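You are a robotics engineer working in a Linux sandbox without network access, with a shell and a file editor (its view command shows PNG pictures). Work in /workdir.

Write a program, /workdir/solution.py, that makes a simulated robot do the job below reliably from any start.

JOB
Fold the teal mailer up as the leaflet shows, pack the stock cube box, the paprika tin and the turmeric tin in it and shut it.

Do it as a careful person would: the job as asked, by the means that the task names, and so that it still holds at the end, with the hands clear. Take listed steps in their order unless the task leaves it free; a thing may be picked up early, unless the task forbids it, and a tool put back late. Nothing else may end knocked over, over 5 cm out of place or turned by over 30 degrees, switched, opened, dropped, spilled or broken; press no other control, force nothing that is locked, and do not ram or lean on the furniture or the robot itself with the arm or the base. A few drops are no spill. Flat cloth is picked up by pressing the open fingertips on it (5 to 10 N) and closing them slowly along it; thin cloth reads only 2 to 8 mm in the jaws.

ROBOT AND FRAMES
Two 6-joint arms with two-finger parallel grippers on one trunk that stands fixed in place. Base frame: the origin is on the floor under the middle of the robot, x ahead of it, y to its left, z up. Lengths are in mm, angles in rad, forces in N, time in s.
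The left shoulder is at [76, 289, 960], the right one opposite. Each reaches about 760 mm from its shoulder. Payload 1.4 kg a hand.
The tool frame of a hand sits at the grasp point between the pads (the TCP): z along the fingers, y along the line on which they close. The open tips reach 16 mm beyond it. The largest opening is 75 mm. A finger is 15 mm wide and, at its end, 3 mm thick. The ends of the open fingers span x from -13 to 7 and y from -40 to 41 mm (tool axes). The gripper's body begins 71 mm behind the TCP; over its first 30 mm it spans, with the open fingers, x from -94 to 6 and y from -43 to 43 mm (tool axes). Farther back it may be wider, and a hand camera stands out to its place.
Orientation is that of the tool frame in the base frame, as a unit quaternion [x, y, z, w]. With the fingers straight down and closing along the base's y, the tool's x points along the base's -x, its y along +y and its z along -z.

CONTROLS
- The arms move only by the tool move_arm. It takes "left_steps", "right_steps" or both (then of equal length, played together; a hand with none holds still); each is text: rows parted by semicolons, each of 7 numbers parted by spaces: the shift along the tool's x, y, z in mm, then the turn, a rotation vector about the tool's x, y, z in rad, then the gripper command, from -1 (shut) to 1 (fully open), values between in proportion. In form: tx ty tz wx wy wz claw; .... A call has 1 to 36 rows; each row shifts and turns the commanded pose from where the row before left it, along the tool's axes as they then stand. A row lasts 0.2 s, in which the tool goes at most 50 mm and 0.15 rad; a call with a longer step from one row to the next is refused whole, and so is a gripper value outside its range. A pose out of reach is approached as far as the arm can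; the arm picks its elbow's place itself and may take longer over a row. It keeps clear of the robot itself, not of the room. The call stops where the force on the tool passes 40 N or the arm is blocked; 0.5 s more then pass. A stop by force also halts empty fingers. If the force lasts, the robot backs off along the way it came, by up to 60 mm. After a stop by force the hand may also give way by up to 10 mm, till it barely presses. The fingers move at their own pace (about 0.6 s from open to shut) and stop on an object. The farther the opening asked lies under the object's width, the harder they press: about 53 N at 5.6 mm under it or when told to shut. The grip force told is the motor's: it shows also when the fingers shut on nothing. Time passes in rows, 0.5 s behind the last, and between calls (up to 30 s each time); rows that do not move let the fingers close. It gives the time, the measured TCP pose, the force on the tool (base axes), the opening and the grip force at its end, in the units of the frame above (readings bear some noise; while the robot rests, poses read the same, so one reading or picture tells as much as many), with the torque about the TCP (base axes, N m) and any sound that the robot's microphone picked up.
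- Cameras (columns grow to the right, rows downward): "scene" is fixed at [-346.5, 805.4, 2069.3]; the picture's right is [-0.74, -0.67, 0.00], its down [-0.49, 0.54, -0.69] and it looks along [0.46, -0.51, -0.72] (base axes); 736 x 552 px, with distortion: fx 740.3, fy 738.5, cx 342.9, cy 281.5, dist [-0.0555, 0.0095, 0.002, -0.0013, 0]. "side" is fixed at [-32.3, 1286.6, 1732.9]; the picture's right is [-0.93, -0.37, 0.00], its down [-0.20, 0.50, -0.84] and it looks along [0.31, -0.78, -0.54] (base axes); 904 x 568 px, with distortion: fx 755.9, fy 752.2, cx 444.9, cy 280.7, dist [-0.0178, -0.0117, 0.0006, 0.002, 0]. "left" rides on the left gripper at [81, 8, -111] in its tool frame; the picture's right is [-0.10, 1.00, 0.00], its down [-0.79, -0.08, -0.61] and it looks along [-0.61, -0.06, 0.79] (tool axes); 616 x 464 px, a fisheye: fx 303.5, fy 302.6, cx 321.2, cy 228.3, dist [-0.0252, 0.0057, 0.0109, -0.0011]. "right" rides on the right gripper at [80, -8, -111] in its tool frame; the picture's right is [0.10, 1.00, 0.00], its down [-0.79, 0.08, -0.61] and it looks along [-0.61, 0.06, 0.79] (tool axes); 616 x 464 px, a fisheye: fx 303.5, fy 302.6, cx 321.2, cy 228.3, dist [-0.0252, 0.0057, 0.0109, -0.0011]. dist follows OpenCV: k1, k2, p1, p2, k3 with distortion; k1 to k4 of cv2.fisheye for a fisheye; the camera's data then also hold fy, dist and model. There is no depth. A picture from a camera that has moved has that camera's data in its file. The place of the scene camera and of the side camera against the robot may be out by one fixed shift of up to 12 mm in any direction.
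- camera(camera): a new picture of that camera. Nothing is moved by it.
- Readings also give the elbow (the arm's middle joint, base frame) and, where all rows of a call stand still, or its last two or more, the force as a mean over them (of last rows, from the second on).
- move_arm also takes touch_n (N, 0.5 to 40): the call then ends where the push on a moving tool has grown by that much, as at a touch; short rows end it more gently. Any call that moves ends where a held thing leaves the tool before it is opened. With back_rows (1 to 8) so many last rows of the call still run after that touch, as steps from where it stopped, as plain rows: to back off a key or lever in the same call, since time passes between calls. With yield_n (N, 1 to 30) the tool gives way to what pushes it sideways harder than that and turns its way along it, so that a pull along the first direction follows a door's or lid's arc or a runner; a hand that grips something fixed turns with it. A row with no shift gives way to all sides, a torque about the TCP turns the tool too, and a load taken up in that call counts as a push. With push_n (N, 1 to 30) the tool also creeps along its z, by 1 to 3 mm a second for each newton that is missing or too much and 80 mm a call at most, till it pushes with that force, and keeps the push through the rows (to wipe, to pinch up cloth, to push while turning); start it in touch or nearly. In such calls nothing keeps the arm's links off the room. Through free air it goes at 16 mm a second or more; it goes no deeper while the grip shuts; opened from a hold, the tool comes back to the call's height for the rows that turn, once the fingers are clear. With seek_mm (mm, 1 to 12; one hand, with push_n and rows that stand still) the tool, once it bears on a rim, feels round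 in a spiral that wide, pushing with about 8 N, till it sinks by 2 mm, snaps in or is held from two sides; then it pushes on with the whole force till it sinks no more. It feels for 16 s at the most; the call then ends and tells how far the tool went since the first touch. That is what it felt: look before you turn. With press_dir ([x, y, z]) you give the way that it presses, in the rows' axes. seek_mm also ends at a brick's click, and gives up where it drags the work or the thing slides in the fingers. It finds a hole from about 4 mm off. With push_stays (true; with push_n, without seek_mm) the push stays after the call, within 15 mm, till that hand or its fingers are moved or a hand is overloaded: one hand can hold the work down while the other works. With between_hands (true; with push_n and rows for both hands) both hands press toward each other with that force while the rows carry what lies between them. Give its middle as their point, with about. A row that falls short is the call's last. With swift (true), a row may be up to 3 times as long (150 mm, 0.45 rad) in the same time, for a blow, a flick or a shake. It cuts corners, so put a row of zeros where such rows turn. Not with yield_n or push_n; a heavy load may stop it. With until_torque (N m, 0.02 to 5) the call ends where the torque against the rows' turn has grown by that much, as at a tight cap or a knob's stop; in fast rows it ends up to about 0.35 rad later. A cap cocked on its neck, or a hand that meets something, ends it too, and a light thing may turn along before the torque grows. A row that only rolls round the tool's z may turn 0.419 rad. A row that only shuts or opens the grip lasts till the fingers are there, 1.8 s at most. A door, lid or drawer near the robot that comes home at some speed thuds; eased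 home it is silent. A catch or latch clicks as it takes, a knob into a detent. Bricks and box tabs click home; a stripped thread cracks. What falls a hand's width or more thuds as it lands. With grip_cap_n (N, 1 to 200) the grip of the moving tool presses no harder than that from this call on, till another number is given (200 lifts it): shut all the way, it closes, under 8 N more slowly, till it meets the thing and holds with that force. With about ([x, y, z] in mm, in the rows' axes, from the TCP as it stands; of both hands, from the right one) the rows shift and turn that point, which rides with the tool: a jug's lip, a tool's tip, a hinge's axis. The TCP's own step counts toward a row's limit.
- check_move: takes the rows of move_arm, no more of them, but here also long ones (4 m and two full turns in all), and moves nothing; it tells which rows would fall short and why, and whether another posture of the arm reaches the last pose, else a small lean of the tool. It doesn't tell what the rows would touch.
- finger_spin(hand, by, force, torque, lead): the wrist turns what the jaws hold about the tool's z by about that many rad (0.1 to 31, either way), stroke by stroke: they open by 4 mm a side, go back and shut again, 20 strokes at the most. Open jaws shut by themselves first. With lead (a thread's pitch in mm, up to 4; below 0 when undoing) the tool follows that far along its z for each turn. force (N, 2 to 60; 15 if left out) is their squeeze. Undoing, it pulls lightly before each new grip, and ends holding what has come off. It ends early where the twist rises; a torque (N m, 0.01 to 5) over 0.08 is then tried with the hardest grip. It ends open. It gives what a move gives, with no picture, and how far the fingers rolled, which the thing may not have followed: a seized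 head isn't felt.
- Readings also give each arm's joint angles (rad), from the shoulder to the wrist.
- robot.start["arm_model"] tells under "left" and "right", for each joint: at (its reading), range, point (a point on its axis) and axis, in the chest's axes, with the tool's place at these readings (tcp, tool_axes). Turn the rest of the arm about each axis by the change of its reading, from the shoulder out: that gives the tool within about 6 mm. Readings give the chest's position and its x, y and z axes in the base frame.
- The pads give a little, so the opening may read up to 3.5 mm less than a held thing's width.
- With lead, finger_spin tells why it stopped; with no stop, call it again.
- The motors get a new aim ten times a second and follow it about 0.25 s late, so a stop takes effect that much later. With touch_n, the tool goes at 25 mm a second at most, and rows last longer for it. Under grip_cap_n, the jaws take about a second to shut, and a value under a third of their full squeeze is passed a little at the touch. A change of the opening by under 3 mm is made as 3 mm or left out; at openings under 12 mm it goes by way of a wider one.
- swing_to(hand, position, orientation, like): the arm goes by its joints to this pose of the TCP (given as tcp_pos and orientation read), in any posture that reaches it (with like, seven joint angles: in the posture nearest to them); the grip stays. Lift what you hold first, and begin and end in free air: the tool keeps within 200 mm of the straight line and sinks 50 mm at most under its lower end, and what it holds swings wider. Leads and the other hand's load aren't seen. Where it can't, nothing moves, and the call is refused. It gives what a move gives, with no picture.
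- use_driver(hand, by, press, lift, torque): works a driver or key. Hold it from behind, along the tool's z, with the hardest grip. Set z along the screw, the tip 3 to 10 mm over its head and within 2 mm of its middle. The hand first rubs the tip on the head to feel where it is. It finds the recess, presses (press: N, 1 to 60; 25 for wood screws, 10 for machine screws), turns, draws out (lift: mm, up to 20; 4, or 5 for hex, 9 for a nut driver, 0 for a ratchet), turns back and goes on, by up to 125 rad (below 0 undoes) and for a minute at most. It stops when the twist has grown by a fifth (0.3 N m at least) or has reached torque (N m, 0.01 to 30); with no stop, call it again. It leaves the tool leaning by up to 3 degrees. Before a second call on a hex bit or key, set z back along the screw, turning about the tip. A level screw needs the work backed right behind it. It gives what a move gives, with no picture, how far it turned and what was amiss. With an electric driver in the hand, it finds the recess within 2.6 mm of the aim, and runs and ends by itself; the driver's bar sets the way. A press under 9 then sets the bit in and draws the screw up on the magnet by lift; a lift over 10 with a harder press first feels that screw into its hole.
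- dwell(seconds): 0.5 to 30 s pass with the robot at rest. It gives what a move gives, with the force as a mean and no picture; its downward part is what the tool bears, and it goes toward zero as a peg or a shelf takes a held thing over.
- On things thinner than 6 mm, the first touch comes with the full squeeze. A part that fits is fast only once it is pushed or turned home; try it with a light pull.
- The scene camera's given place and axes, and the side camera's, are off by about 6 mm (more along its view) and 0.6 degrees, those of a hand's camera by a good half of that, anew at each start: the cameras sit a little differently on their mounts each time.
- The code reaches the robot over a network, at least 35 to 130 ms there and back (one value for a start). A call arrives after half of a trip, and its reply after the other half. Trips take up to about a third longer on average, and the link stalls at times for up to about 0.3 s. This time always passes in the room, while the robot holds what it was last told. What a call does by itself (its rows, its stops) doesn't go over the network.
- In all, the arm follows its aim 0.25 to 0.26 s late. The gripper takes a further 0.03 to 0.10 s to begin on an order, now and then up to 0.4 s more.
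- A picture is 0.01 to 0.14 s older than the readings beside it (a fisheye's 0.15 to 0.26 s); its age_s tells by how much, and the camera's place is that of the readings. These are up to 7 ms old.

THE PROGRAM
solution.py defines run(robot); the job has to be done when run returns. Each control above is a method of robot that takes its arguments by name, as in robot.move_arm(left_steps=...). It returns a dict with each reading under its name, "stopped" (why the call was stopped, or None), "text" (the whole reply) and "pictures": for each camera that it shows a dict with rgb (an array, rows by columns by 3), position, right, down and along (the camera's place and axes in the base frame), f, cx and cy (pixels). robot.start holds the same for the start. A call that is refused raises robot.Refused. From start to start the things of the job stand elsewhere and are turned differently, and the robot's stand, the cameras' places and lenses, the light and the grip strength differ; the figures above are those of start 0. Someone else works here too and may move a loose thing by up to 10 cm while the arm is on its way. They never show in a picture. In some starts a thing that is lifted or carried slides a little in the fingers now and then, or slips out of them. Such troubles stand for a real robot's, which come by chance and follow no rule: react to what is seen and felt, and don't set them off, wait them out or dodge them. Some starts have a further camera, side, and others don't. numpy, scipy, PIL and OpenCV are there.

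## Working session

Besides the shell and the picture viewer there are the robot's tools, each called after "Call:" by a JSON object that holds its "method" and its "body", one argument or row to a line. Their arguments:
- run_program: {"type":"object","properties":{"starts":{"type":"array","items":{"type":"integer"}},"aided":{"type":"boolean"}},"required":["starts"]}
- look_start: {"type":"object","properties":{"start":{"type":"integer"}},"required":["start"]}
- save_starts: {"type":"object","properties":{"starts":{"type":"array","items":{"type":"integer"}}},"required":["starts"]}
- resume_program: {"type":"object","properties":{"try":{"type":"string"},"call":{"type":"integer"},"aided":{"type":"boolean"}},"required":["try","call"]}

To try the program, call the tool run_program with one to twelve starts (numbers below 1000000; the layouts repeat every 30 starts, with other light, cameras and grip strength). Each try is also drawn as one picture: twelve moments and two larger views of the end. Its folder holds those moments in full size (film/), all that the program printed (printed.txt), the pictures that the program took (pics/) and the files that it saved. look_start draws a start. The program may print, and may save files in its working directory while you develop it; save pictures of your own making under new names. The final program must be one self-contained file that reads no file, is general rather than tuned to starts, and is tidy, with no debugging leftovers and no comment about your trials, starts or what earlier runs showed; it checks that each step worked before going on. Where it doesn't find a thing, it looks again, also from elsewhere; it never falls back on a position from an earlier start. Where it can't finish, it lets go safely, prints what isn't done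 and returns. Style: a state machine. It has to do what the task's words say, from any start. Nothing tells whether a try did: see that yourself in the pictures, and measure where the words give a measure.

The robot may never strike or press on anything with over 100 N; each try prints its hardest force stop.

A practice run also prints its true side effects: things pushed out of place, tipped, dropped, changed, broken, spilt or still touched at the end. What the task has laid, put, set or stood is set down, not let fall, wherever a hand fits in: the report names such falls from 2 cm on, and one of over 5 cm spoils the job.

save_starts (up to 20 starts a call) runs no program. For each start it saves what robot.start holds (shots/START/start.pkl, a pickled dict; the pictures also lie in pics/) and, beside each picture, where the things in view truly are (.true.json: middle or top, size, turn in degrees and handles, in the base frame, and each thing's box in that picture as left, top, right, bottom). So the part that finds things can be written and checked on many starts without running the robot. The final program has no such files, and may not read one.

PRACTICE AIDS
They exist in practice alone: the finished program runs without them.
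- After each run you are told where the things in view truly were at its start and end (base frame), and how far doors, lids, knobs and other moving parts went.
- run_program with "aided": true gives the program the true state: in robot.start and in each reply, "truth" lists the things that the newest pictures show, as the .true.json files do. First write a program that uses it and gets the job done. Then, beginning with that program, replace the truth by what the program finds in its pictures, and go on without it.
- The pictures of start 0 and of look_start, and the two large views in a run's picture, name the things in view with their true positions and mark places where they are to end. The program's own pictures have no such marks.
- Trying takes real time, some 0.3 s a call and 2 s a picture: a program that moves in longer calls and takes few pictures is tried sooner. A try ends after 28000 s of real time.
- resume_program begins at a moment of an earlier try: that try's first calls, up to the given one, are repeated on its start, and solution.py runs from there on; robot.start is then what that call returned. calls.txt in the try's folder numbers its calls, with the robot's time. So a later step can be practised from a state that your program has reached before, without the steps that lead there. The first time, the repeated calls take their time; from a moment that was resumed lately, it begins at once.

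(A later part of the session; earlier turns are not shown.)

```bash
cd /workdir; cat src/k_judge.py src/l_look.py
```

```text
# ---------------------------------------------------------------- seeing the mailer

NAMES = list(PANELS)
PARENTS = [NAMES.index(panel[0] or 'floor') for panel in PANELS.values()]
HINGES = np.array([panel[1] for panel in PANELS.values()])
LINEAGE = np.eye(len(NAMES), dtype=bool)
for child, parent in enumerate(PARENTS):
    LINEAGE[child] |= LINEAGE[parent]


def panel_map():
    """Which panel covers each square millimetre of the flat blank, with a narrow margin round it."""
    image = np.zeros((512, 512), np.uint8)
    for k, (_, _, outline) in enumerate(PANELS.values()):
        cv2.fillPoly(image, [np.int32(np.round(outline[:, ::-1] + (256, 160)))], k + 1)
    return np.where(image > 0, image, cv2.dilate(image, None)).astype(int) - 1


PANEL_MAP = panel_map()


def panel_at(u, v):
    return PANEL_MAP[np.clip(u + 160.5, 0, 511).astype(int), np.clip(v + 256.5, 0, 511).astype(int)]


def panel_edges(spacing=6.0):
    """Points round all panels: their panel, place and direction, and the crease that they lie on (0 on a cut edge)."""
    found = []
    for k, (_, _, outline) in enumerate(PANELS.values()):
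        for a, b in zip(outline, np.roll(outline, -1, 0)):
            count, along = round(np.linalg.norm(b - a) / spacing), unit(b - a)
            for point in a + (np.arange(count)[:, None] + 0.5) / max(count, 1) * (b - a):
                beyond = panel_at(*(point + 2.2 * vec(-along[1], along[0])))
                crease = k if beyond == PARENTS[k] != k else beyond if beyond > 0 and PARENTS[beyond] == k else 0
                found.append((k, (*point, 1.5), (*along, 0), crease))
    return [np.array(column) for column in zip(*found)]


EDGE_PANEL, EDGE_POINT, EDGE_ALONG, EDGE_CREASE = panel_edges()
SCANNED = {'front': (-5, 125), 'back': (-5, 125), 'lid': (-40, 95), 'flap': (-20, 125), 'ear': (-60, 125),
           'outer': (-5, 100), 'top': (-5, 100), 'inner': (-5, 110), 'wing': (-30, 130)}


def state_of(mailer):
    """The mailer as one row of numbers: x, y, yaw, and then the angles of all panels but the floor."""
    return np.r_[mailer.place, [mailer.angles[name] for name in NAMES[1:]]]


def mailer_of(state):
    return Mailer(state[:3], dict(zip(NAMES, (0.0, *state[3:]))))


def panel_poses(states):
    """For a stack of states the poses that take each panel from the flat blank to the room."""
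    turns = np.tile(np.eye(4), (len(states), len(NAMES), 1, 1))
    turns[..., :3, :3] = Rotation.from_rotvec(np.radians(states[:, 2:, None] * np.where(
        np.arange(len(NAMES))[:, None], (0, -1, 0), (0, 0, 1))).reshape(-1, 3)).as_matrix().reshape(turns[..., :3, :3].shape)
    poses = HINGES @ turns @ np.linalg.inv(HINGES)
    poses[:, 0, :3, 3] = np.c_[states[:, :2], np.full(len(states), TABLE)]
    for k in range(1, len(NAMES)):
        poses[:, k] = poses[:, PARENTS[k]] @ poses[:, k]
    return poses


class Sighting:
    """The edges of the mailer's panels as one camera would see them, for a stack of states."""

    def __init__(self, view, camera, states, poses, chosen=slice(None)):
        self.view, self.panel = view, EDGE_PANEL[chosen]
        back = np.linalg.inv(poses)
        eye = back[..., :3, :3] @ camera[:3, 3] + back[..., :3, 3]
        R, ray = poses[:, self.panel, :3], eye[:, self.panel] - EDGE_POINT[chosen]
        face, crease = np.sign(ray[..., 2]), EDGE_CREASE[chosen]
        self.points = np.einsum('hnij,nj->hni', R[..., :3], EDGE_POINT[chosen]) + R[..., 3] + 1.5 * face[..., None] * R[..., 2]
        self.pixels = view.project(self.points, camera)
        tangent = view.project(self.points + np.einsum('hnij,nj->hni', R[..., :3], EDGE_ALONG[chosen]), camera) - self.pixels
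        length = np.linalg.norm(tangent, axis=-1) + 1e-9
        self.normals = tangent[..., ::-1] * (1, -1) * (face / length)[..., None]
        local = carry(back, self.points[:, None]) - (0, 0, 1.5)
        depth = local[..., 2] / (local[..., 2] - eye[..., None, 2] + 1.5)
        behind = (depth > 0) & (depth < 1) & (np.abs(local[..., 2]) > 0.6)
        behind &= panel_at(*(local[..., k] + depth * (eye[..., None, k] - local[..., k]) for k in (0, 1))) == np.arange(len(NAMES))[:, None]
        sharp = (crease == 0) | (states[:, 2 + crease] * face < -35)
        slant = np.abs(ray[..., 2]) / np.linalg.norm(ray, axis=-1)
        self.weights = np.minimum(length, 0.8) * np.clip(10 * slant - 0.7, 0, 1) * (sharp & ~behind.any(1))

    def evidence(self, offsets, gap):
        """At offsets along the outward normals: how much like the border of a teal face the picture is, whether it is teal inside, and whether it is in plain view."""
        spots = np.float32(self.pixels[..., None, :] + np.r_[offsets - gap, offsets + gap][:, None] * self.normals[..., None, :])
        values = np.concatenate([cv2.remap(self.view.features, part, None, cv2.INTER_LINEAR) for part in spots.reshape(len(spots), -1, 2 * len(offsets), 2)])
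        inside, outside = np.split(np.moveaxis(values.reshape(*spots.shape[:-1], 3), -1, 0), 2, -1)
        strength = np.hypot(np.maximum(0, inside[0] - outside[0]), inside[1] - outside[1])
        return strength, np.clip(10 * inside[0] - 2, 0, 1), np.minimum(inside[2], outside[2]) > 0.5

    def support(self):
        strength, teal, plain = self.evidence(np.arange(-1.5, 1.6, 0.75), 1.5)
        best = (teal * strength).max(-1) / 0.13
        return self.weights * plain.all(-1) * (best ** 2 / (1 + best ** 2) - 0.4 - 0.6 * (1 - teal.max(-1)))

    def offsets(self, reach):
        """How far outward the nearest clear edge lies from each point, and how sure it is."""
        steps = np.linspace(-reach, reach, 8 + int(3 * reach) | 1)
        strength, teal, plain = (part[0] for part in self.evidence(steps, 1.25))
        strength = strength * (0.25 + 0.75 * teal)
        peak = (strength > np.roll(strength, 1, 1)) & (strength >= np.roll(strength, -1, 1)) & (np.abs(steps) < reach) & plain
        sure = peak * teal * strength ** 2 / (0.15 ** 2 + strength ** 2) * np.exp(-(steps / reach) ** 2)
        return steps[sure.argmax(1)], sure.max(1) * self.weights[0]


class Fit:
    """The mailer's state fitted to some pictures, beginning with an expected one. Each picture's camera may be a little off."""

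    def __init__(self, views, expected, fixed=()):
        self.views, self.expected, self.state = views, state_of(expected), state_of(expected)
        self.free = [k for k, name in enumerate(NAMES) if k and name not in fixed]
        self.slips = np.zeros((len(views), 6))

    @property
    def middle(self):
        return vec(*self.state[:2], TABLE)

    def sightings(self, states, chosen=slice(None)):
        poses, middle = panel_poses(states), pose(p=self.middle)
        return [Sighting(view, middle @ inverse(nudge(slip)) @ inverse(middle) @ view.pose, states, poses, chosen)
                for view, slip in zip(self.views, self.slips)]

    def share(self):
        """The evidence for the state as a share of the most that there could be."""
        seen = self.sightings(self.state[None])
        most = sum(0.6 * (each.weights * each.evidence(np.zeros(1), 3)[2][..., 0]).sum() for each in seen)
        return sum(each.support().sum() for each in seen) / (most + 1)

    def slide(self, spread):
        """Search for the place at which most of the mailer falls on teal."""
        rng, points = np.random.default_rng(0), mailer_of(np.r_[0, 0, 0, self.state[3:]]).cloud[::7]
        for scale in (1, 1, 0.4, 0.15):
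            places = self.state[:3] + scale * spread * np.r_[[(0, 0, 0)], rng.normal(size=(250, 3))]
            spots = carry(np.array([pose(rz(yaw), (x, y, 0)) for x, y, yaw in places]), points)
            score = -0.004 * np.linalg.norm((places - self.expected[:3]) / spread, axis=1)
            for view in self.views:
                teal, _, plain = cv2.remap(view.features, np.float32(view.project(spots)), None, cv2.INTER_LINEAR).transpose(2, 0, 1)
                score += np.where(plain > 0.5, np.clip(10 * teal - 2, 0, 1), 0.7).mean(1) / len(self.views)
            self.state[:3] = places[score.argmax()]

    def scan(self, k):
        """Try all angles of one crease. Gives by how much it has changed."""
        name, before = NAMES[k], self.state[2 + k]
        angles = np.r_[before, np.arange(*SCANNED[name.split()[-1]], 2 if name in ('back', 'lid') else 3)]
        states = np.tile(self.state, (len(angles), 1))
        states[:, 2 + k] = angles
        score = sum(each.support().sum(1) for each in self.sightings(states, np.flatnonzero(LINEAGE[EDGE_PANEL, k])))
        self.state[2 + k] = angles[np.argmax(score - np.log1p(((angles - self.expected[2 + k]) / 6) ** 2))]
        return abs(self.state[2 + k] - before)

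    def polish(self, reaches):
        """Draw the model's edges on to the nearest ones in the pictures."""
        size = len(self.state)
        loose = np.r_[100, 100, 30, np.where(np.isin(np.arange(1, len(NAMES)), self.free), 8, 0.01),
                      np.concatenate([(1.5, 1.5, 1, 0.006, 0.006, 0.004) if view.fisheye else (2, 2, 2, 0.015, 0.015, 0.006) for view in self.views])]
        start = np.r_[self.state, np.zeros(self.slips.size)]
        for reach in reaches:
            hinges, rows, sides = panel_poses(self.state[None])[0] @ HINGES, [], []
            axes = np.radians(np.r_[[UP], -hinges[1:, :3, 1]])
            for k, seen in enumerate(self.sightings(self.state[None])):
                offset, sure = seen.offsets(reach)
                used = sure > 0.02
                points, normals = seen.points[0, used], seen.normals[0, used]
                slope = ((seen.view.project(points + np.eye(3)[:, None]) - seen.view.project(points)) * normals).sum(-1).T
                J = np.zeros((len(points), len(loose)))
                J[:, :2] = slope[:, :2]
                J[:, 2:size] = (np.cross(axes, points[:, None] - hinges[:, :3, 3]) * slope[:, None]).sum(-1) * LINEAGE[seen.panel[used]]
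                J[:, size + 6 * k:size + 6 * k + 6] = np.c_[slope, np.cross(points - self.middle, slope)]
                rows.append(J)
                sides.append((offset[used], sure[used]))
            J, (offset, sure), step = np.vstack(rows), np.hstack(sides), np.zeros(len(loose))
            now = np.r_[self.state, self.slips.ravel()]
            for scale in (reach, reach / 2, reach / 3, reach / 3):
                weighed = J.T * sure / (1 + ((offset - J @ step) / scale) ** 2) / (0.5 * reach) ** 2
                step = np.linalg.solve(weighed @ J + np.diag(loose ** -2.0), weighed @ offset + (start - now) / loose ** 2)
            self.state, self.slips = (now + step)[:size], (now + step)[size:].reshape(-1, 6)

    def settle(self):
        self.polish((10, 6, 4))
        for _ in range(3):
            changes = [self.scan(k) for k in self.free]
            self.polish((4, 3))
            if max(changes, default=0) < 8:
                break


# ---------------------------------------------------------------- looking

def lookout(hand, target, heading, elevation, distance):
    """The step in which a hand's camera has a target in plain view above the fingertips."""
    camera = target - distance * rz(heading) @ vec(cosd(elevation), 0, -sind(elevation))
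    return Step(pose(leaning(heading, 76 - elevation), camera) @ pose(p=-MOUNTS[hand][:3, 3]), width=75.0)


def share_in_view(camera, place):
    """How much of the flat blank's outline a hand's camera would see above the fingers."""
    x, y, z = carry(inverse(camera) @ frame_of(place), outline_points()[0]).T
    return np.mean((np.abs(np.arctan2(x, z)) < 0.9) & (np.abs(np.arctan2(y, z) + 0.2) < 0.55))


class Looker(Packer):
    """Finds the mailer and the goods, and keeps track of them."""

    def __init__(self, body):
        super().__init__(body)
        self.fixed = {name: None for name in ('scene', 'side') if name in body.robot.start['pictures']}
        self.last_seen = self.surveyed = None
        self.latched = set()

    def view(self, camera):
        view = self.body.look(camera)
        if self.fixed.get(camera) is not None:
            view.pose = self.fixed[camera]
        for hand, arm in self.body.arms.items():
            centres = carry(arm.stand(arm.errors), balls(arm.chain, (arm.q + arm.errors[:6])[None], np.array([arm.width]))[0])
            if hand != camera:
                view.hide(centres, RADII + 6)
            else:
                finger = np.vstack([FINGERTIP, FINGER_SKIN]) + (0, arm.width / 2, 0)
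                for part in (finger, finger * (1, -1, 1), PALM * (1, 1.7, 1)):
                    view.hide_solid(carry(arm.now, part))
        if camera in self.fixed:
            view.hide_solid(block((0, TRUNK_FRONT), (-400, 400), (TRUNK_HIGH - 40, TRUNK_HIGH)))
        if self.taken_at is not None:
            view.hide(self.body['right'].now[None, :3, 3], [48])
        return view

    def park(self):
        for hand in SIDE if self.mailer else ():
            if self.body[hand].now[2, 3] < TABLE + 68:
                self.rest(hand)
        self.go({hand: [Step(pose(DOWN, (270, 400 * s, 950)), width=75.0)] for hand, s in SIDE.items()}, speed=200, by_joints=True)

    def locate_blank(self):
        """The blank's rough place from the fixed cameras, or else from the hands' cameras."""
        views = [self.view(name) for name in self.fixed]
        place, share = find_blank(views)
        for hand, s in SIDE.items():
            if share < 0.8:
                self.go({hand: lookout(hand, vec(460, 100 * s, TABLE), -35 * s, 55, 450)}, speed=200, by_joints=True)
                views.append(self.view(hand))
                self.park()
                place, share = find_blank(views)
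        if share < 0.8:
            raise Trouble('the flat mailer is nowhere to be seen')
        return place, views

    def study_blank(self, hand, place):
        """Pictures of the blank from many attitudes of a hand, each with the camera's pose over the blank. They also show the camera's mount."""
        arm, s, rng, middle = self.body[hand], SIDE[hand], np.random.default_rng(1), vec(*place[:2], TABLE)
        near = middle + (arm.chain.shoulder - middle) * LEVEL * max(0, 1 - 560 / np.linalg.norm((middle - arm.chain.shoulder) * LEVEL))
        poses = [lookout(hand, middle + 60 * UP, heading * s, 55, 400).T for heading in (-60, -35)]
        poses += [pose(leaning(rng.uniform(-70, 70) + 10 - 20 * s, rng.uniform(-15, 40)) @ rx(rng.uniform(-25, 25)),
                       near + rng.uniform((-60, -120, 70), (90, 120, 130))) for _ in range(400)]
        poses = [T for T in poses if share_in_view(T @ arm.mount, place) > 0.4]
        poses = [T for T in poses if leeway(arm.joints_for(T)) > 0.12][:10]
        shots, mounts = [], []
        while poses:
            T = poses.pop(np.argmin([np.abs(arm.joints_for(T) - arm.q).max() for T in poses]))
            self.go({hand: [T, T]}, speed=200, spin=0.7, by_joints=True)
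            view = self.view(hand)
            seen = find_blank([view], place[2] + np.arange(-9, 10, 3))[0]
            camera, weight, count = camera_over_blank(view, inverse(frame_of(seen)) @ view.pose)
            shots += [(view, camera, weight)] * (count > 60)
            mounts.append(find_mount(view, MOUNTS[hand]))
        mounts = [mount for mount in mounts if mount is not None]
        if len(shots) < 6 or not mounts:
            raise Trouble(f'the {hand} camera sees too little of the mailer')
        arm.mount = MOUNTS[hand] @ nudge(np.median(mounts, 0))
        self.park()
        return shots

    def survey(self):
        """The flat blank is the ruler by which both arms and all cameras are set right."""
        self.park()
        place, _ = self.locate_blank()
        shots = self.study_blank('left', place) + self.study_blank('right', place)
        after, views = self.locate_blank()
        if np.linalg.norm(after - place) > 9:
            raise Moved('the mailer has moved')
        place, misfit = calibrate(self.body, shots, place)
        self.note(f'calibrated {place} {np.round(misfit).astype(int)}')
        for view in views[:len(self.fixed)]:
            camera, _, count = camera_over_blank(view, inverse(frame_of(find_blank([view], [place[2]])[0])) @ view.pose)
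            if count > 120:
                self.fixed[view.name] = frame_of(place) @ camera
        self.mailer = self.last_seen = self.surveyed = Mailer(place)
        if self.room.board is None:
            self.room.edge, self.room.far = self.mailer.cloud[:, 0].min() + 10, max(self.mailer.cloud[:, 0].max() + 10, 650)
            self.search_goods(GOODS)
            self.room.board = BOARD.at(pose(self.goods[BOX].T[:3, :3], self.goods['paprika tin'].T[:3, 3] - 16 * UP))

    def support(self, spot):
        """The height of what lies under a point of the map."""
        point = vec(*spot, TABLE + 6)
        return TABLE + (3 if self.mailer.holds(point) else 12 if not self.room.board or self.room.board.gap(point) < 0 else 0)

    def trusted(self):
        return [self.view(name) for name, camera in self.fixed.items() if camera is not None]

    def track_good(self, name, views):
        """Find a thing where it was, or else anywhere in reach. Tells whether it was seen."""
        share, T = fit_good(views, name, self.goods[name].T[:3, 3]) if name in self.goods else (0, None)
        if share < 0.5:
            reach = np.linalg.norm(MAP - self.body['right'].chain.shoulder[:2], axis=2) < 760
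            T = find_good(views, name, reach & (MAP[..., 0] > self.room.edge - 60), self.support)
        if T is not None:
            self.goods[name] = GOODS[name].at(T)
        return T is not None

    def search_goods(self, names):
        """Look for things with the right hand's camera from one place after another till all are found."""
        names, shoulder = list(names), self.body['right'].chain.shoulder
        targets = [self.goods[name].T[:3, 3] for name in names if name in self.goods][:1]
        for target in targets + [vec(x, y, TABLE) for x, y in ((480, -200), (420, 40), (420, -380), (600, -60))]:
            if names:
                step = lookout('right', target, heading_of(target - shoulder), 58, 360)
                try:
                    self.make_room('right', [step])
                    self.travel('right', step.T, step.width)
                except Blocked:
                    continue
                views = [self.view('right')] + self.trusted()
                names = [name for name in names if not self.track_good(name, views)]
        if names:
            raise Trouble(f'the {names[0]} is nowhere to be seen')

    def sight_good(self, name):
        if not self.track_good(name, [self.view('right')]):
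            raise Moved(f'the {name} is not under the hand')
        return self.goods[name].T

    def inspect(self):
        """Look at the mailer with both hands from its front corners, and at the goods."""
        m, self.room.in_hand = self.mailer, None
        target = m.spot('floor', 25, 0, 25 + 55 * sind(m.angles['back']) * cosd(m.angles['lid']))

        def build(p):
            return [(m, {hand: lookout(hand, target, 0.5 * m.place[2] - s * p[hand], p['elevation'], p['distance']) for hand, s in SIDE.items()})]
        free = {'left': (48, 10), 'right': (48, 10), 'elevation': (54, 4), 'distance': (400, 30)}
        self.arrive(build(self.room.best(build, free)[2])[0][1])
        views = [self.view(hand) for hand in SIDE] + self.trusted()
        self.perceive(views)
        return [name for name in GOODS if not self.track_good(name, views)]

    def judge(self, views):
        """The state of the mailer that the pictures bear out best. The search begins with what is expected, and widens."""
        expected, near, far = self.mailer, vec(15, 15, 6), vec(60, 60, 15)
        known = {name: expected.angles[name] for hand in self.latched for name in NAMES if re.match(f'{hand} (top|inner|.*ear)', name)}
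        before = expected.bent({**self.last_seen.angles, **known})
        starts = [(expected, near), (before, near), (expected, far), (before, far)]
        starts += [(before.bent({name: angle}), near * 2) for name, angle in product(('back', 'lid'), (75, 50, 25, 0, 90))]
        found = []
        for start, spread in starts:
            fit = Fit(views, start, known)
            fit.slide(spread)
            fit.settle()
            found.append((fit.share(), mailer_of(fit.state)))
            if found[-1][0] > 0.64:
                break
        share, mailer = max(found, key=lambda end: end[0])
        self.note(f'judged {share:.2f} after {len(found)}')
        if share < 0.4:
            raise Trouble('the mailer is not to be made out')
        return mailer

    def perceive(self, views):
        """Take in the mailer as it is seen. What lies in it has moved with it."""
        self.mailer = self.judge(views)
        motion = self.mailer.frame @ inverse(self.last_seen.frame)
        self.goods.update({name: thing.at(motion @ thing.T) for name, thing in self.goods.items() if self.last_seen.holds(thing.T[:3, 3])})
        self.latched = {hand for hand in self.latched if self.mailer.angles[f'{hand} outer'] > 70}
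        self.last_seen = self.mailer

    def confirm(self):
        """Make sure that the mailer still lies where the hands have come for it."""
        self.compare([self.view(hand) for hand in SIDE] + self.trusted()[:1])

    def compare(self, views):
        fit = Fit(views, self.mailer, NAMES)
        fit.polish((10, 6, 4, 3))
        self.note(f'confirmed {fit.share():.2f} {(fit.state - fit.expected)[:3]}')
        if fit.share() < 0.25 or np.linalg.norm((fit.state - fit.expected)[:3] * (1, 1, 1.5)) > 6:
            raise Moved('the mailer has moved')
```

```bash
cd /workdir; cat src/m_job.py src/n_run.py src/z_dev.py x_dev.py e.py e2.py r2.py mk.sh lg.sh seg.sh sub.py; cat src/e_model.py
```

```text
# ---------------------------------------------------------------- the job

class State(Enum):
    SURVEY, INSPECT, WORK, SHIFT, RECOVER, GIVE_UP, END = range(7)


class Job(Looker):
    """A state machine: look, do the leaflet's first step that is not done yet, and look again."""

    def __init__(self, robot):
        super().__init__(Body(robot))
        self.tries, self.shifts, self.mishaps = Counter(), Counter(), 0
        self.step, self.action = 'find the mailer and the goods', None
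        self.better_place = self.trouble = None

    def leaflet(self):
        """The steps that are still to do, in their order."""
        a = self.mailer.angles

        def short(name, step, angle):
            return a[name] < angle - 3 * self.tries[step]
        if all(angle < 45 for name, angle in a.items() if 'ear' in name):
            if a['back'] < 12 and a['left wing'] < 10:
                yield 'lift the left wing', self.pinch_wing
            if a['back'] < 48:
                yield 'raise the back wall', self.raise_back
            if short('back', 'set the back wall', 90 if a['front'] < 45 else 79):
                yield 'set the back wall', self.press_back
            if a['front'] < 16:
                yield 'crease the front wall', partial(self.kink, 'front', 65)
            if short('front', 'set the front wall', 91):
                yield 'set the front wall', self.press_front
        for hand, end in product(SIDE, ('back', 'front')):
            if hand not in self.latched and a[f'{hand} outer'] < 45 and short(f'{hand} {end} ear', f'turn the {hand} {end} ear in', 76):
                yield f'turn the {hand} {end} ear in', partial(self.turn_ear, hand, end)
        for hand in ('right', 'left'):
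            if hand not in self.latched:
                if a[f'{hand} wing'] > 8:
                    yield f'flatten the {hand} wing', partial(self.twist, [hand], f'{hand} wing', -22)
                if a[f'{hand} outer'] < 6:
                    yield f'crease the {hand} side', partial(self.kink, f'{hand} outer', 27)
                yield f'roll the {hand} side in', partial(self.latch, hand)
        if a['lid'] < 35:
            if a['flap'] < 50:
                yield 'fold the flap', partial(self.twist, list(SIDE), 'flap', 118, -30)
            for hand in ('right', 'left'):
                if short(f'{hand} wing', f'fold the {hand} wing', 94):
                    yield f'fold the {hand} wing', partial(self.crimp_wing, hand)
            for name in sorted(GOODS, key=lambda name: np.linalg.norm(self.goods[name].T[:3, 3] - self.body['right'].chain.shoulder)):
                if not self.packed(name):
                    yield f'pack the {name}', partial(self.pack, name)
        if a['lid'] < 64:
            yield 'tuck the flap in', self.tuck
        if a['lid'] < 86:
            yield 'press the lid shut', self.press_lid

    def latch(self, hand):
        if self.roll_side(hand):
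            self.latched.add(hand)

    def on_survey(self):
        self.survey()
        return State.INSPECT

    def on_inspect(self):
        unseen = self.inspect()
        for name in unseen:
            if self.step == f'pack the {name}':
                self.search_goods([name])
        self.step, self.action = next(self.leaflet(), (None, None))
        return State.END if self.step is None else State.WORK if self.tries[self.step] < 5 else State.GIVE_UP

    def on_work(self):
        self.may_move = self.shifts[self.step] < 2 + self.tries[self.step]
        self.tries[self.step] += 1
        try:
            self.action()
        except Misplaced as misplaced:
            self.tries[self.step] -= 1
            self.better_place = misplaced.args[0]
            return State.SHIFT
        return State.INSPECT

    def on_shift(self):
        self.shifts[self.step] += 1
        if self.mailer.angles['back'] > 70:
            self.carry_to(self.better_place)
            return State.INSPECT
        self.drag_to(self.better_place)
        flat = max(self.mailer.angles.values()) < 5
        return State.SURVEY if flat and np.linalg.norm((self.mailer.place - self.surveyed.place)[:2]) > 90 else State.INSPECT

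    def on_recover(self):
        self.mishaps += 1
        if self.mishaps > 25:
            return State.GIVE_UP
        if self.mailer is not None:
            self.put_back()
            self.back_off()
        return State.INSPECT if self.room.board else State.SURVEY

    def on_give_up(self):
        with suppress(Trouble):
            self.park()
        print(f'Not done: {self.step}, and all that follows it. Last trouble: {self.trouble or "the step had no effect"}.')
        return State.END

    def run(self, state=State.SURVEY):
        while state is not State.END:
            try:
                state = getattr(self, 'on_' + state.name.lower())()
            except (Trouble, self.body.robot.Refused) as trouble:
                self.note(f'TROUBLE {trouble}')
                self.trouble, state = trouble, State.RECOVER


def run(robot):
    Job(robot).run()


# ---- development aids
import pickle, os, sys
np.set_printoptions(precision=1, suppress=True, linewidth=200)
SHORT={'front wall':'F','back wall':'B','left front ear':'eLF','right front ear':'eRF','left back ear':'eLB','right back ear':'eRB','left outer wall':'oL','right outer wall':'oR','left wall top':'tL','right wall top':'tR','left inner wall':'iL','right inner wall':'iR','lid':'lid','left lid wing':'wL','right lid wing':'wR','tuck flap':'flap'}
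def truth(r):
    return {t['name'].replace('teal mailer ',''):t for t in r.get('truth') or []}
LAST={}
def tline(r):
    T=truth(r);m=T.get('teal mailer');s=''
    if m: s=f"M({m['centre'][0]:.0f},{m['centre'][1]:.0f},{m['centre'][2]:.0f},{m['yaw']+90:.0f},t{m['tilt']})"
    return s+' '+' '.join(f"{k}={T[n]['now']:.1f}" for n,k in SHORT.items() if n in T and abs(T[n]['now'])>=1.5)
class Counted:
    def __init__(s,robot,n=0): s._r=robot;s.n=n;s.start=robot.start;s.Refused=robot.Refused;s.last=robot.start
    def __getattr__(s,k):
        f=getattr(s._r,k)
        def g(**a):
            s.n+=1;s.last=f(**a)
            if 'out of reach' in s.last['text']: print('SHORT',[l for l in s.last['text'].split(chr(10)) if 'out of reach' in l])
            LAST.update({n:t['now'] for n,t in truth(s.last).items() if 'now' in t});return s.last
        return g
TN={'front':'front wall','back':'back wall','lid':'lid','flap':'tuck flap'}
for h_ in SIDE: TN.update({f'{h_} front ear':f'{h_} front ear',f'{h_} back ear':f'{h_} back ear',f'{h_} outer':f'{h_} outer wall',f'{h_} top':f'{h_} wall top',f'{h_} inner':f'{h_} inner wall',f'{h_} wing':f'{h_} lid wing'})
def true_mailer(r,m):
    T=truth(r);A=dict(m.angles)
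    for n,t in TN.items():
        if t in T: A[n]=T[t]['now']
        elif t in LAST: A[n]=LAST[t]
    if 'teal mailer' not in T: return Mailer(m.place,A)
    c=T['teal mailer'];pl=vec(*c['centre'][:2],(c['yaw']+180)%180-90);z=Mailer((0,0,0),A);P=[(0,0)];Q=[c['centre'][:2]]
    for n,t in TN.items():
        if t in T and n not in('lid','flap') and 'wing' not in n and all(TN[q] in T for q in TN if q in (PANELS[n][0],)):
            o=PANELS[n][1][:3,3].copy()
            if 'ear' in n: o[0]=np.sign(o[0])*89
            P.append(carry(z.fold(n),o)[:2]);Q.append(T[t]['pivot'][:2])
    P,Q=np.array(P),np.array(Q)
    x=least_squares(lambda x:np.r_[(P@rz(x[2])[:2,:2].T+x[:2]-Q).ravel(),x[2]-pl[2]],pl,loss='soft_l1').x
    return Mailer(x,A)
def mline(m): return f'({m.place[0]:.1f},{m.place[1]:.1f},{m.place[2]:.1f}) '+' '.join(f"{SHORT[TN[n]]}={a:.0f}" for n,a in m.angles.items() if abs(a)>.5)
def draw(moments,out,body=None):
    from PIL import Image,ImageDraw
    views=[np.array([[0,-1,0],[-1,0,0],[0,0,1.]]),np.array([[0,-1,0],[0,0,-1],[-1,0,0.]]),np.array([[-1,0,0],[0,0,-1],[0,1,0.]])]
    S=.62;W,H=400,290;im=Image.new('RGB',(W*3,H*len(moments)),'white');d=ImageDraw.Draw(im)
    for i,(m,steps) in enumerate(moments):
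        for j,V in enumerate(views):
            c=m.frame[:3,3]+(0,0,130 if j else 0);f=lambda P:((np.asarray(P)-c)@V.T)*S+(W*j+W/2,H*i+H/2+(30 if j else 0),0);polys=[]
            for n,(_,_,o) in PANELS.items(): polys.append((f(carry(m.fold(n),np.c_[o,o[:,0]*0+1.5])),(90,200,190)))
            for h,s in steps.items():
                col=(255,150,150) if h=='left' else (150,150,255);F=FINGER+(0,s.width/2,0)
                for X in(F,F*(1,-1,1),PALM,CAMERA):
                    P=f(carry(s.T,X));polys.append((P[ConvexHull(P[:,:2],qhull_options='QJ').vertices],col))
                ch=Chain(SIDE[h]);B=f(balls(ch,ch.solve(s.T)[None],np.array([s.width]))[0])
                for p,r in zip(B[-11:],RADII[-11:]*S): d.ellipse([p[0]-r,p[1]-r,p[0]+r,p[1]+r],outline=col)
            for P,col in sorted(polys,key=lambda t:t[0][:,2].mean()): d.polygon([tuple(p[:2]) for p in P],fill=col,outline='black')
    im.save(out)
import re,time,gzip
def pack_view(v):
    d={k:getattr(v,k) for k in('focal','centre','dist','fisheye','pose','name')};d['png']=cv2.imencode('.png',v.rgb)[1];d['hidden']=cv2.imencode('.png',np.uint8(v.hidden))[1];return d
class Dev(Job):
    aided=True;stop_at=None;record=True
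    def __init__(s,robot):
        Job.__init__(s,robot);s.aided=bool(robot.start.get('truth'));s.log=open('log.txt','a',1);s.old={};s.n=0;s.t0=time.time();s.seen=[]
    def note(s,tag):
        t=tline(s.body.robot.last).split();old=s.old;new={}
        for w in t:
            k=w.split('=')[0] if '=' in w else 'M';new[k]=w if k=='M' else f"{k}={float(w.split('=')[1]):.0f}"
        s.old={**old,**new};line=' '.join([tag,*[v for k,v in new.items() if old.get(k)!=v],*s.body.sounds])
        print(' ',re.sub(r' +',' ',re.sub(r'(\d)\.( |\])',r'\1\2',line)).replace('[ ','[').replace('-0 ','0 ').replace(',741,',',').replace(',t0)',')'),file=s.log);s.body.sounds.clear()
    def view(s,c):
        v=Job.view(s,c);s.seen.append(s.body.robot.last.get('truth'));s.seen=s.seen[-4:];return v
    def true_state(s,n):
        T={}
        for t in s.seen[-n:]: T.update({x['name']:x for x in t or []})
        return true_mailer({'truth':list(T.values())},s.mailer),T
    gauge=np.eye(4);limit=2200
    def gauged(s,m):
        F=s.gauge@m.frame;return Mailer((*F[:2,3],heading_of(F[:3,0])),m.angles)
    def search_goods(s,names):
        if s.room.board is None: s.regauge()
        Job.search_goods(s,names)
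    def regauge(s):
        if s.aided: s.gauge=s.mailer.frame@inverse(s.true_state(2)[0].frame)
    def survey(s):
        first=s.room.board is None;Job.survey(s)
        if not first: s.regauge()
    def keep(s,views,kind,m=None):
        t,T=s.true_state(len(views));t=s.gauged(t) if 'teal mailer' in T else t
        if s.record: pickle.dump(dict(views=[pack_view(v) for v in views],kind=kind,step=s.step,guess=(s.mailer.place,s.mailer.angles),seen=(s.last_seen.place,s.last_seen.angles),true=(t.place,t.angles),T=T,gauge=s.gauge,latched=set(s.latched),goods={k:v.T for k,v in s.goods.items()}),open(f'rec_{s.body.robot.n:04d}.pkl','wb'))
        return t
    def judge(s,views):
        t=s.keep(views,'inspect');m=Job.judge(s,views);x,y=state_of(m),state_of(t);e=x-y
        s.note('SEEN '+mline(m)+(f' ERR({e[0]:.0f},{e[1]:.0f},{e[2]:.0f}) '+' '.join(f"{SHORT[TN[n]]}:{a:.0f}/{b:.0f}" for n,a,b in zip(NAMES[1:],x[3:],y[3:]) if abs(a-b)>4) if s.aided else ''))
        return m
    def compare(s,views):
        try: Job.compare(s,views)
        except Moved: s.keep(views,'confirm');raise
    def on_recover(s):
        r=Job.on_recover(s);return State.GIVE_UP if s.mishaps>7 else r
    def on_inspect(s):
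        r=Job.on_inspect(s);s.save(f'{s.body.robot.n:04d}')
        print(f'== {s.step} [{s.body.robot.n}] t{s.body.reading.get("time_s",0):.0f} real{time.time()-s.t0:.0f}',file=s.log)
        return State.END if s.tries[s.step]>=4 or s.body.reading['time_s']>s.limit or s.stop_at and s.step and re.search(s.stop_at,s.step) else r
    KEEP='gauge fixed goods board taken_at tries shifts mishaps latched step'.split()
    def save(s,name):
        pickle.dump(dict(n=s.body.robot.n,arms={h:{k:v for k,v in a.__dict__.items() if k!='chain'} for h,a in s.body.arms.items()},place=s.mailer.place,angles=s.mailer.angles,
            room=(s.room.edge,s.room.far),last=dict(LAST),keep={k:getattr(s,k) for k in s.KEEP if k not in('goods','board')},goods={k:v.T for k,v in s.goods.items()},board=s.room.board.T),open(f'ck_{name}.pkl','wb'))
    def report(s):
        print(dict((k,v) for k,v in s.tries.items() if v>1),'shifts',sum(s.shifts.values()),'mishaps',s.mishaps,'end at',s.step,mline(s.mailer) if s.mailer else '')
def resume(robot,path,cls=None):
    d=pickle.load(open('/workdir/runs/'+path,'rb'));robot=Counted(robot,d['n'])
    if 'left_tcp_pos' not in robot.start: robot.start=robot.dwell(seconds=0.5)
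    robot.start.setdefault('pictures',{});j=(cls or Dev)(robot);j.__dict__.update(d['keep']);LAST.update(d['last'])
    for h in SIDE: j.body[h].__dict__.update(d['arms'][h])
    j.mailer=j.last_seen=j.surveyed=Mailer(d['place'],d['angles']);j.room.edge,j.room.far=d['room'];j.goods.update({k:GOODS[k].at(T) for k,T in d['goods'].items()});j.room.board=BOARD.at(d['board'])
    return j
def run(robot):
    j=Dev(Counted(robot))
    try: j.run()
    except Exception:
        import traceback;print(traceback.format_exc()[-900:])
    j.report()
def run(robot):
    j=Dev(Counted(robot))
    j.stop_at="turn"
    try: j.run()
    except Exception:
        import traceback;print(traceback.format_exc()[-900:])
    j.report()
def run(robot):
    j=resume(robot,'088_start52/ck_0312.pkl');j.aided=True
    j.step,j.action=next(j.leaflet());j.stop_at='turn';j.run(State.WORK)
#!/bin/bash
# mk.sh exp.py : experiment program = library + aids + experiment
cat src/[a-y]_*.py src/z_dev.py "$@" > solution.py
#!/bin/bash
# lg.sh run : brief log
grep -E "^==|TROUBLE|plan |calib|judged 0.[0-6]|after [2-9]|ERR\(.*\) .*:" runs/$1/log.txt | awk '/^==/{printf "\n%s |",$0;next} /plan there/{printf " there %s %s (%s %s %s)",$3,$4,$(NF-2),$(NF-1),$NF;next} /plan/{printf " %s %s",$2,$3;next} /ERR/{sub(/.*ERR/,"ERR");gsub(/ [A-Za-z]*=[-0-9]*| M\(.*\)/,"")} {printf " %s",$0}' | sed 's/ real[0-9]*//; s/== //; s/ the / /' | cut -c1-230; echo
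#!/bin/bash
# seg.sh run call [count] : log of the step that begins at a call
awk -v c="[$2]" -v n=${3:-1} '/^==/{if(index($0,c))on=1; if(on&&k++>=n)exit} on' runs/$1/log.txt | sed 's/ real[0-9]*//' | cut -c1-190
def sub(f,a,b,n=1):
    f=f if '/' in f or f.endswith('.py') else __import__('glob').glob(f'/workdir/src/{f}_*.py')[0]
    s=open(f).read();assert s.count(a)>=1,(f,a);open(f,'w').write(s.replace(a,b,n))


# ---------------------------------------------------------------- the mailer

def mirror(points):
    return [(u, -v) for u, v in points[::-1]]


def cut_panels():
    """Name: parent, hinge and outline of each panel in the flat blank (u to the lid, v to the left)."""
    panels = {}

    def add(name, parent, origin, heading, outline):
        panels[name] = (parent, pose(rz(heading), (*origin, 1.5)), np.array(outline, float))

    for name, parent, u, half in (
            ('floor', None, 0, [(-59, 98.2), (59, 98.2)]),
            ('front', 'floor', -59, [(-107, 3), (-110, 7), (-117, 10), (-117, 95), (-59, 95)]),
            ('back', 'floor', 59, [(59, 95), (117, 95)]),
            ('lid', 'back', 117, [(117, 88), (231.5, 88)]),
            ('flap', 'lid', 231.5, [(231.5, 83), (265, 83), (277, 77), (283, 63)])):
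        add(name, parent, (u, 0), 180 * (u < 0), half + mirror(half))
    ear = [(64, 95), (64, 148), (66, 150), (99, 150), (112, 127), (114.5, 95)]
    for name, parent, v, outline in (
            ('front ear', 'front', 95, [(-u, v) for u, v in ear[::-1]]),
            ('back ear', 'back', 95, ear),
            ('outer', 'floor', 98.2, [(-60, 98.2), (-60, 156.3), (60, 156.3), (60, 98.2)]),
            ('top', 'outer', 156.3, [(-57, 156.3), (-56, 163.2), (56, 163.2), (57, 156.3)]),
            ('inner', 'top', 163.2, [(-56, 163.2), (-53, 219), (53, 219), (56, 163.2)]),
            ('wing', 'lid', 87, [(121, 87), (125, 101), (135, 114), (150, 126), (167, 136), (207, 136), (224, 87)])):
        for hand, s in SIDE.items():
            add(f'{hand} {name}', parent if parent in panels else f'{hand} {parent}', (0, s * v), 90 * s,
                outline if s > 0 else mirror(outline))
    return panels


PANELS = cut_panels()


@lru_cache(4096)
def creased(name, angle):
    """How a panel is moved against its parent when their crease is folded by an angle."""
    hinge = PANELS[name][1]
    return hinge @ pose(ry(-angle)) @ inverse(hinge)


def rim(outline, spacing):
    """Points round an outline, with the direction of the edge at each."""
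    points, along = [], []
    for a, b in zip(outline, np.roll(outline, -1, 0)):
        count = int(np.ceil(np.linalg.norm(b - a) / spacing))
        points += list(a + np.arange(count)[:, None] / count * (b - a))
        along += [unit(b - a)] * count
    return np.array(points), np.array(along)


def cover(outline, height):
    """Points on an outline and spread over its inside."""
    low, high = outline.min(0), outline.max(0)
    grid = [(u, v) for u in np.arange(low[0] + 9, high[0], 13) for v in np.arange(low[1] + 9, high[1], 13)
            if cv2.pointPolygonTest(outline.astype(np.float32), (float(u), float(v)), True) > 4]
    points = np.vstack([rim(outline, 6)[0], np.reshape(grid, (-1, 2))])
    return np.c_[points, np.full(len(points), height)]


COVERS = {name: cover(panel[2], 1.5) for name, panel in PANELS.items()}


class Mailer:
    """Where the mailer is (x, y, yaw in degrees) and how far each panel is folded."""

    def __init__(self, place, angles=None, yielding=(), raised=np.eye(4)):
        self.place, self.yielding, self.raised = vec(*place), yielding, raised
        self.angles = dict(angles or dict.fromkeys(PANELS, 0.0))
        self.frame = frame_of(self.place) @ raised
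        self.folds, self.variants, self.berth = {None: self.frame}, {}, None

    def variant(self, place, changes, yielding, raised):
        key = (tuple(place), tuple(changes.items()), yielding, raised.tobytes())
        if key not in self.variants:
            self.variants[key] = Mailer(place, {**self.angles, **changes}, yielding, raised)
        return self.variants[key]

    def bent(self, changes, yielding=()):
        """The same mailer with other angles; yielding panels are ones that a finger may push aside."""
        return self.variant(self.place, changes, yielding, self.raised)

    def moved(self, place, lift=0.0):
        return self.variant(place, {}, self.yielding, pose(p=(0, 0, lift)))

    def tipped(self, name, angle):
        """The same mailer tipped up about a crease of its floor, with the panel beyond it left on the table."""
        hinge = PANELS[name][1]
        return self.variant(self.place, {name: angle}, ('flap',), hinge @ pose(ry(angle)) @ inverse(hinge))

    def fold(self, name):
        """The pose that takes a panel from the flat blank to where it is in the room."""
        if name not in self.folds:
            self.folds[name] = self.fold(PANELS[name][0]) @ creased(name, self.angles[name])
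        return self.folds[name]

    def spot(self, name, u, v, w=0.0):
        """A point of a panel: w is 0 on its outer face and 3 on its inner face."""
        return carry(self.fold(name), (u, v, w))

    def inward(self, name):
        return self.fold(name)[:3, 2]

    def way(self, u, v, w):
        return self.frame[:3, :3] @ vec(u, v, w)

    def holds(self, point):
        u, v, w = carry(inverse(self.frame), point)
        return abs(u) < 52 and abs(v) < 85 and w < 55

    @cached_property
    def cloud(self):
        return np.vstack([carry(self.fold(name), COVERS[name]) for name in PANELS if name not in self.yielding])

    @cached_property
    def tall(self):
        return self.cloud[::3][self.cloud[::3, 2] > TABLE + 45]
```

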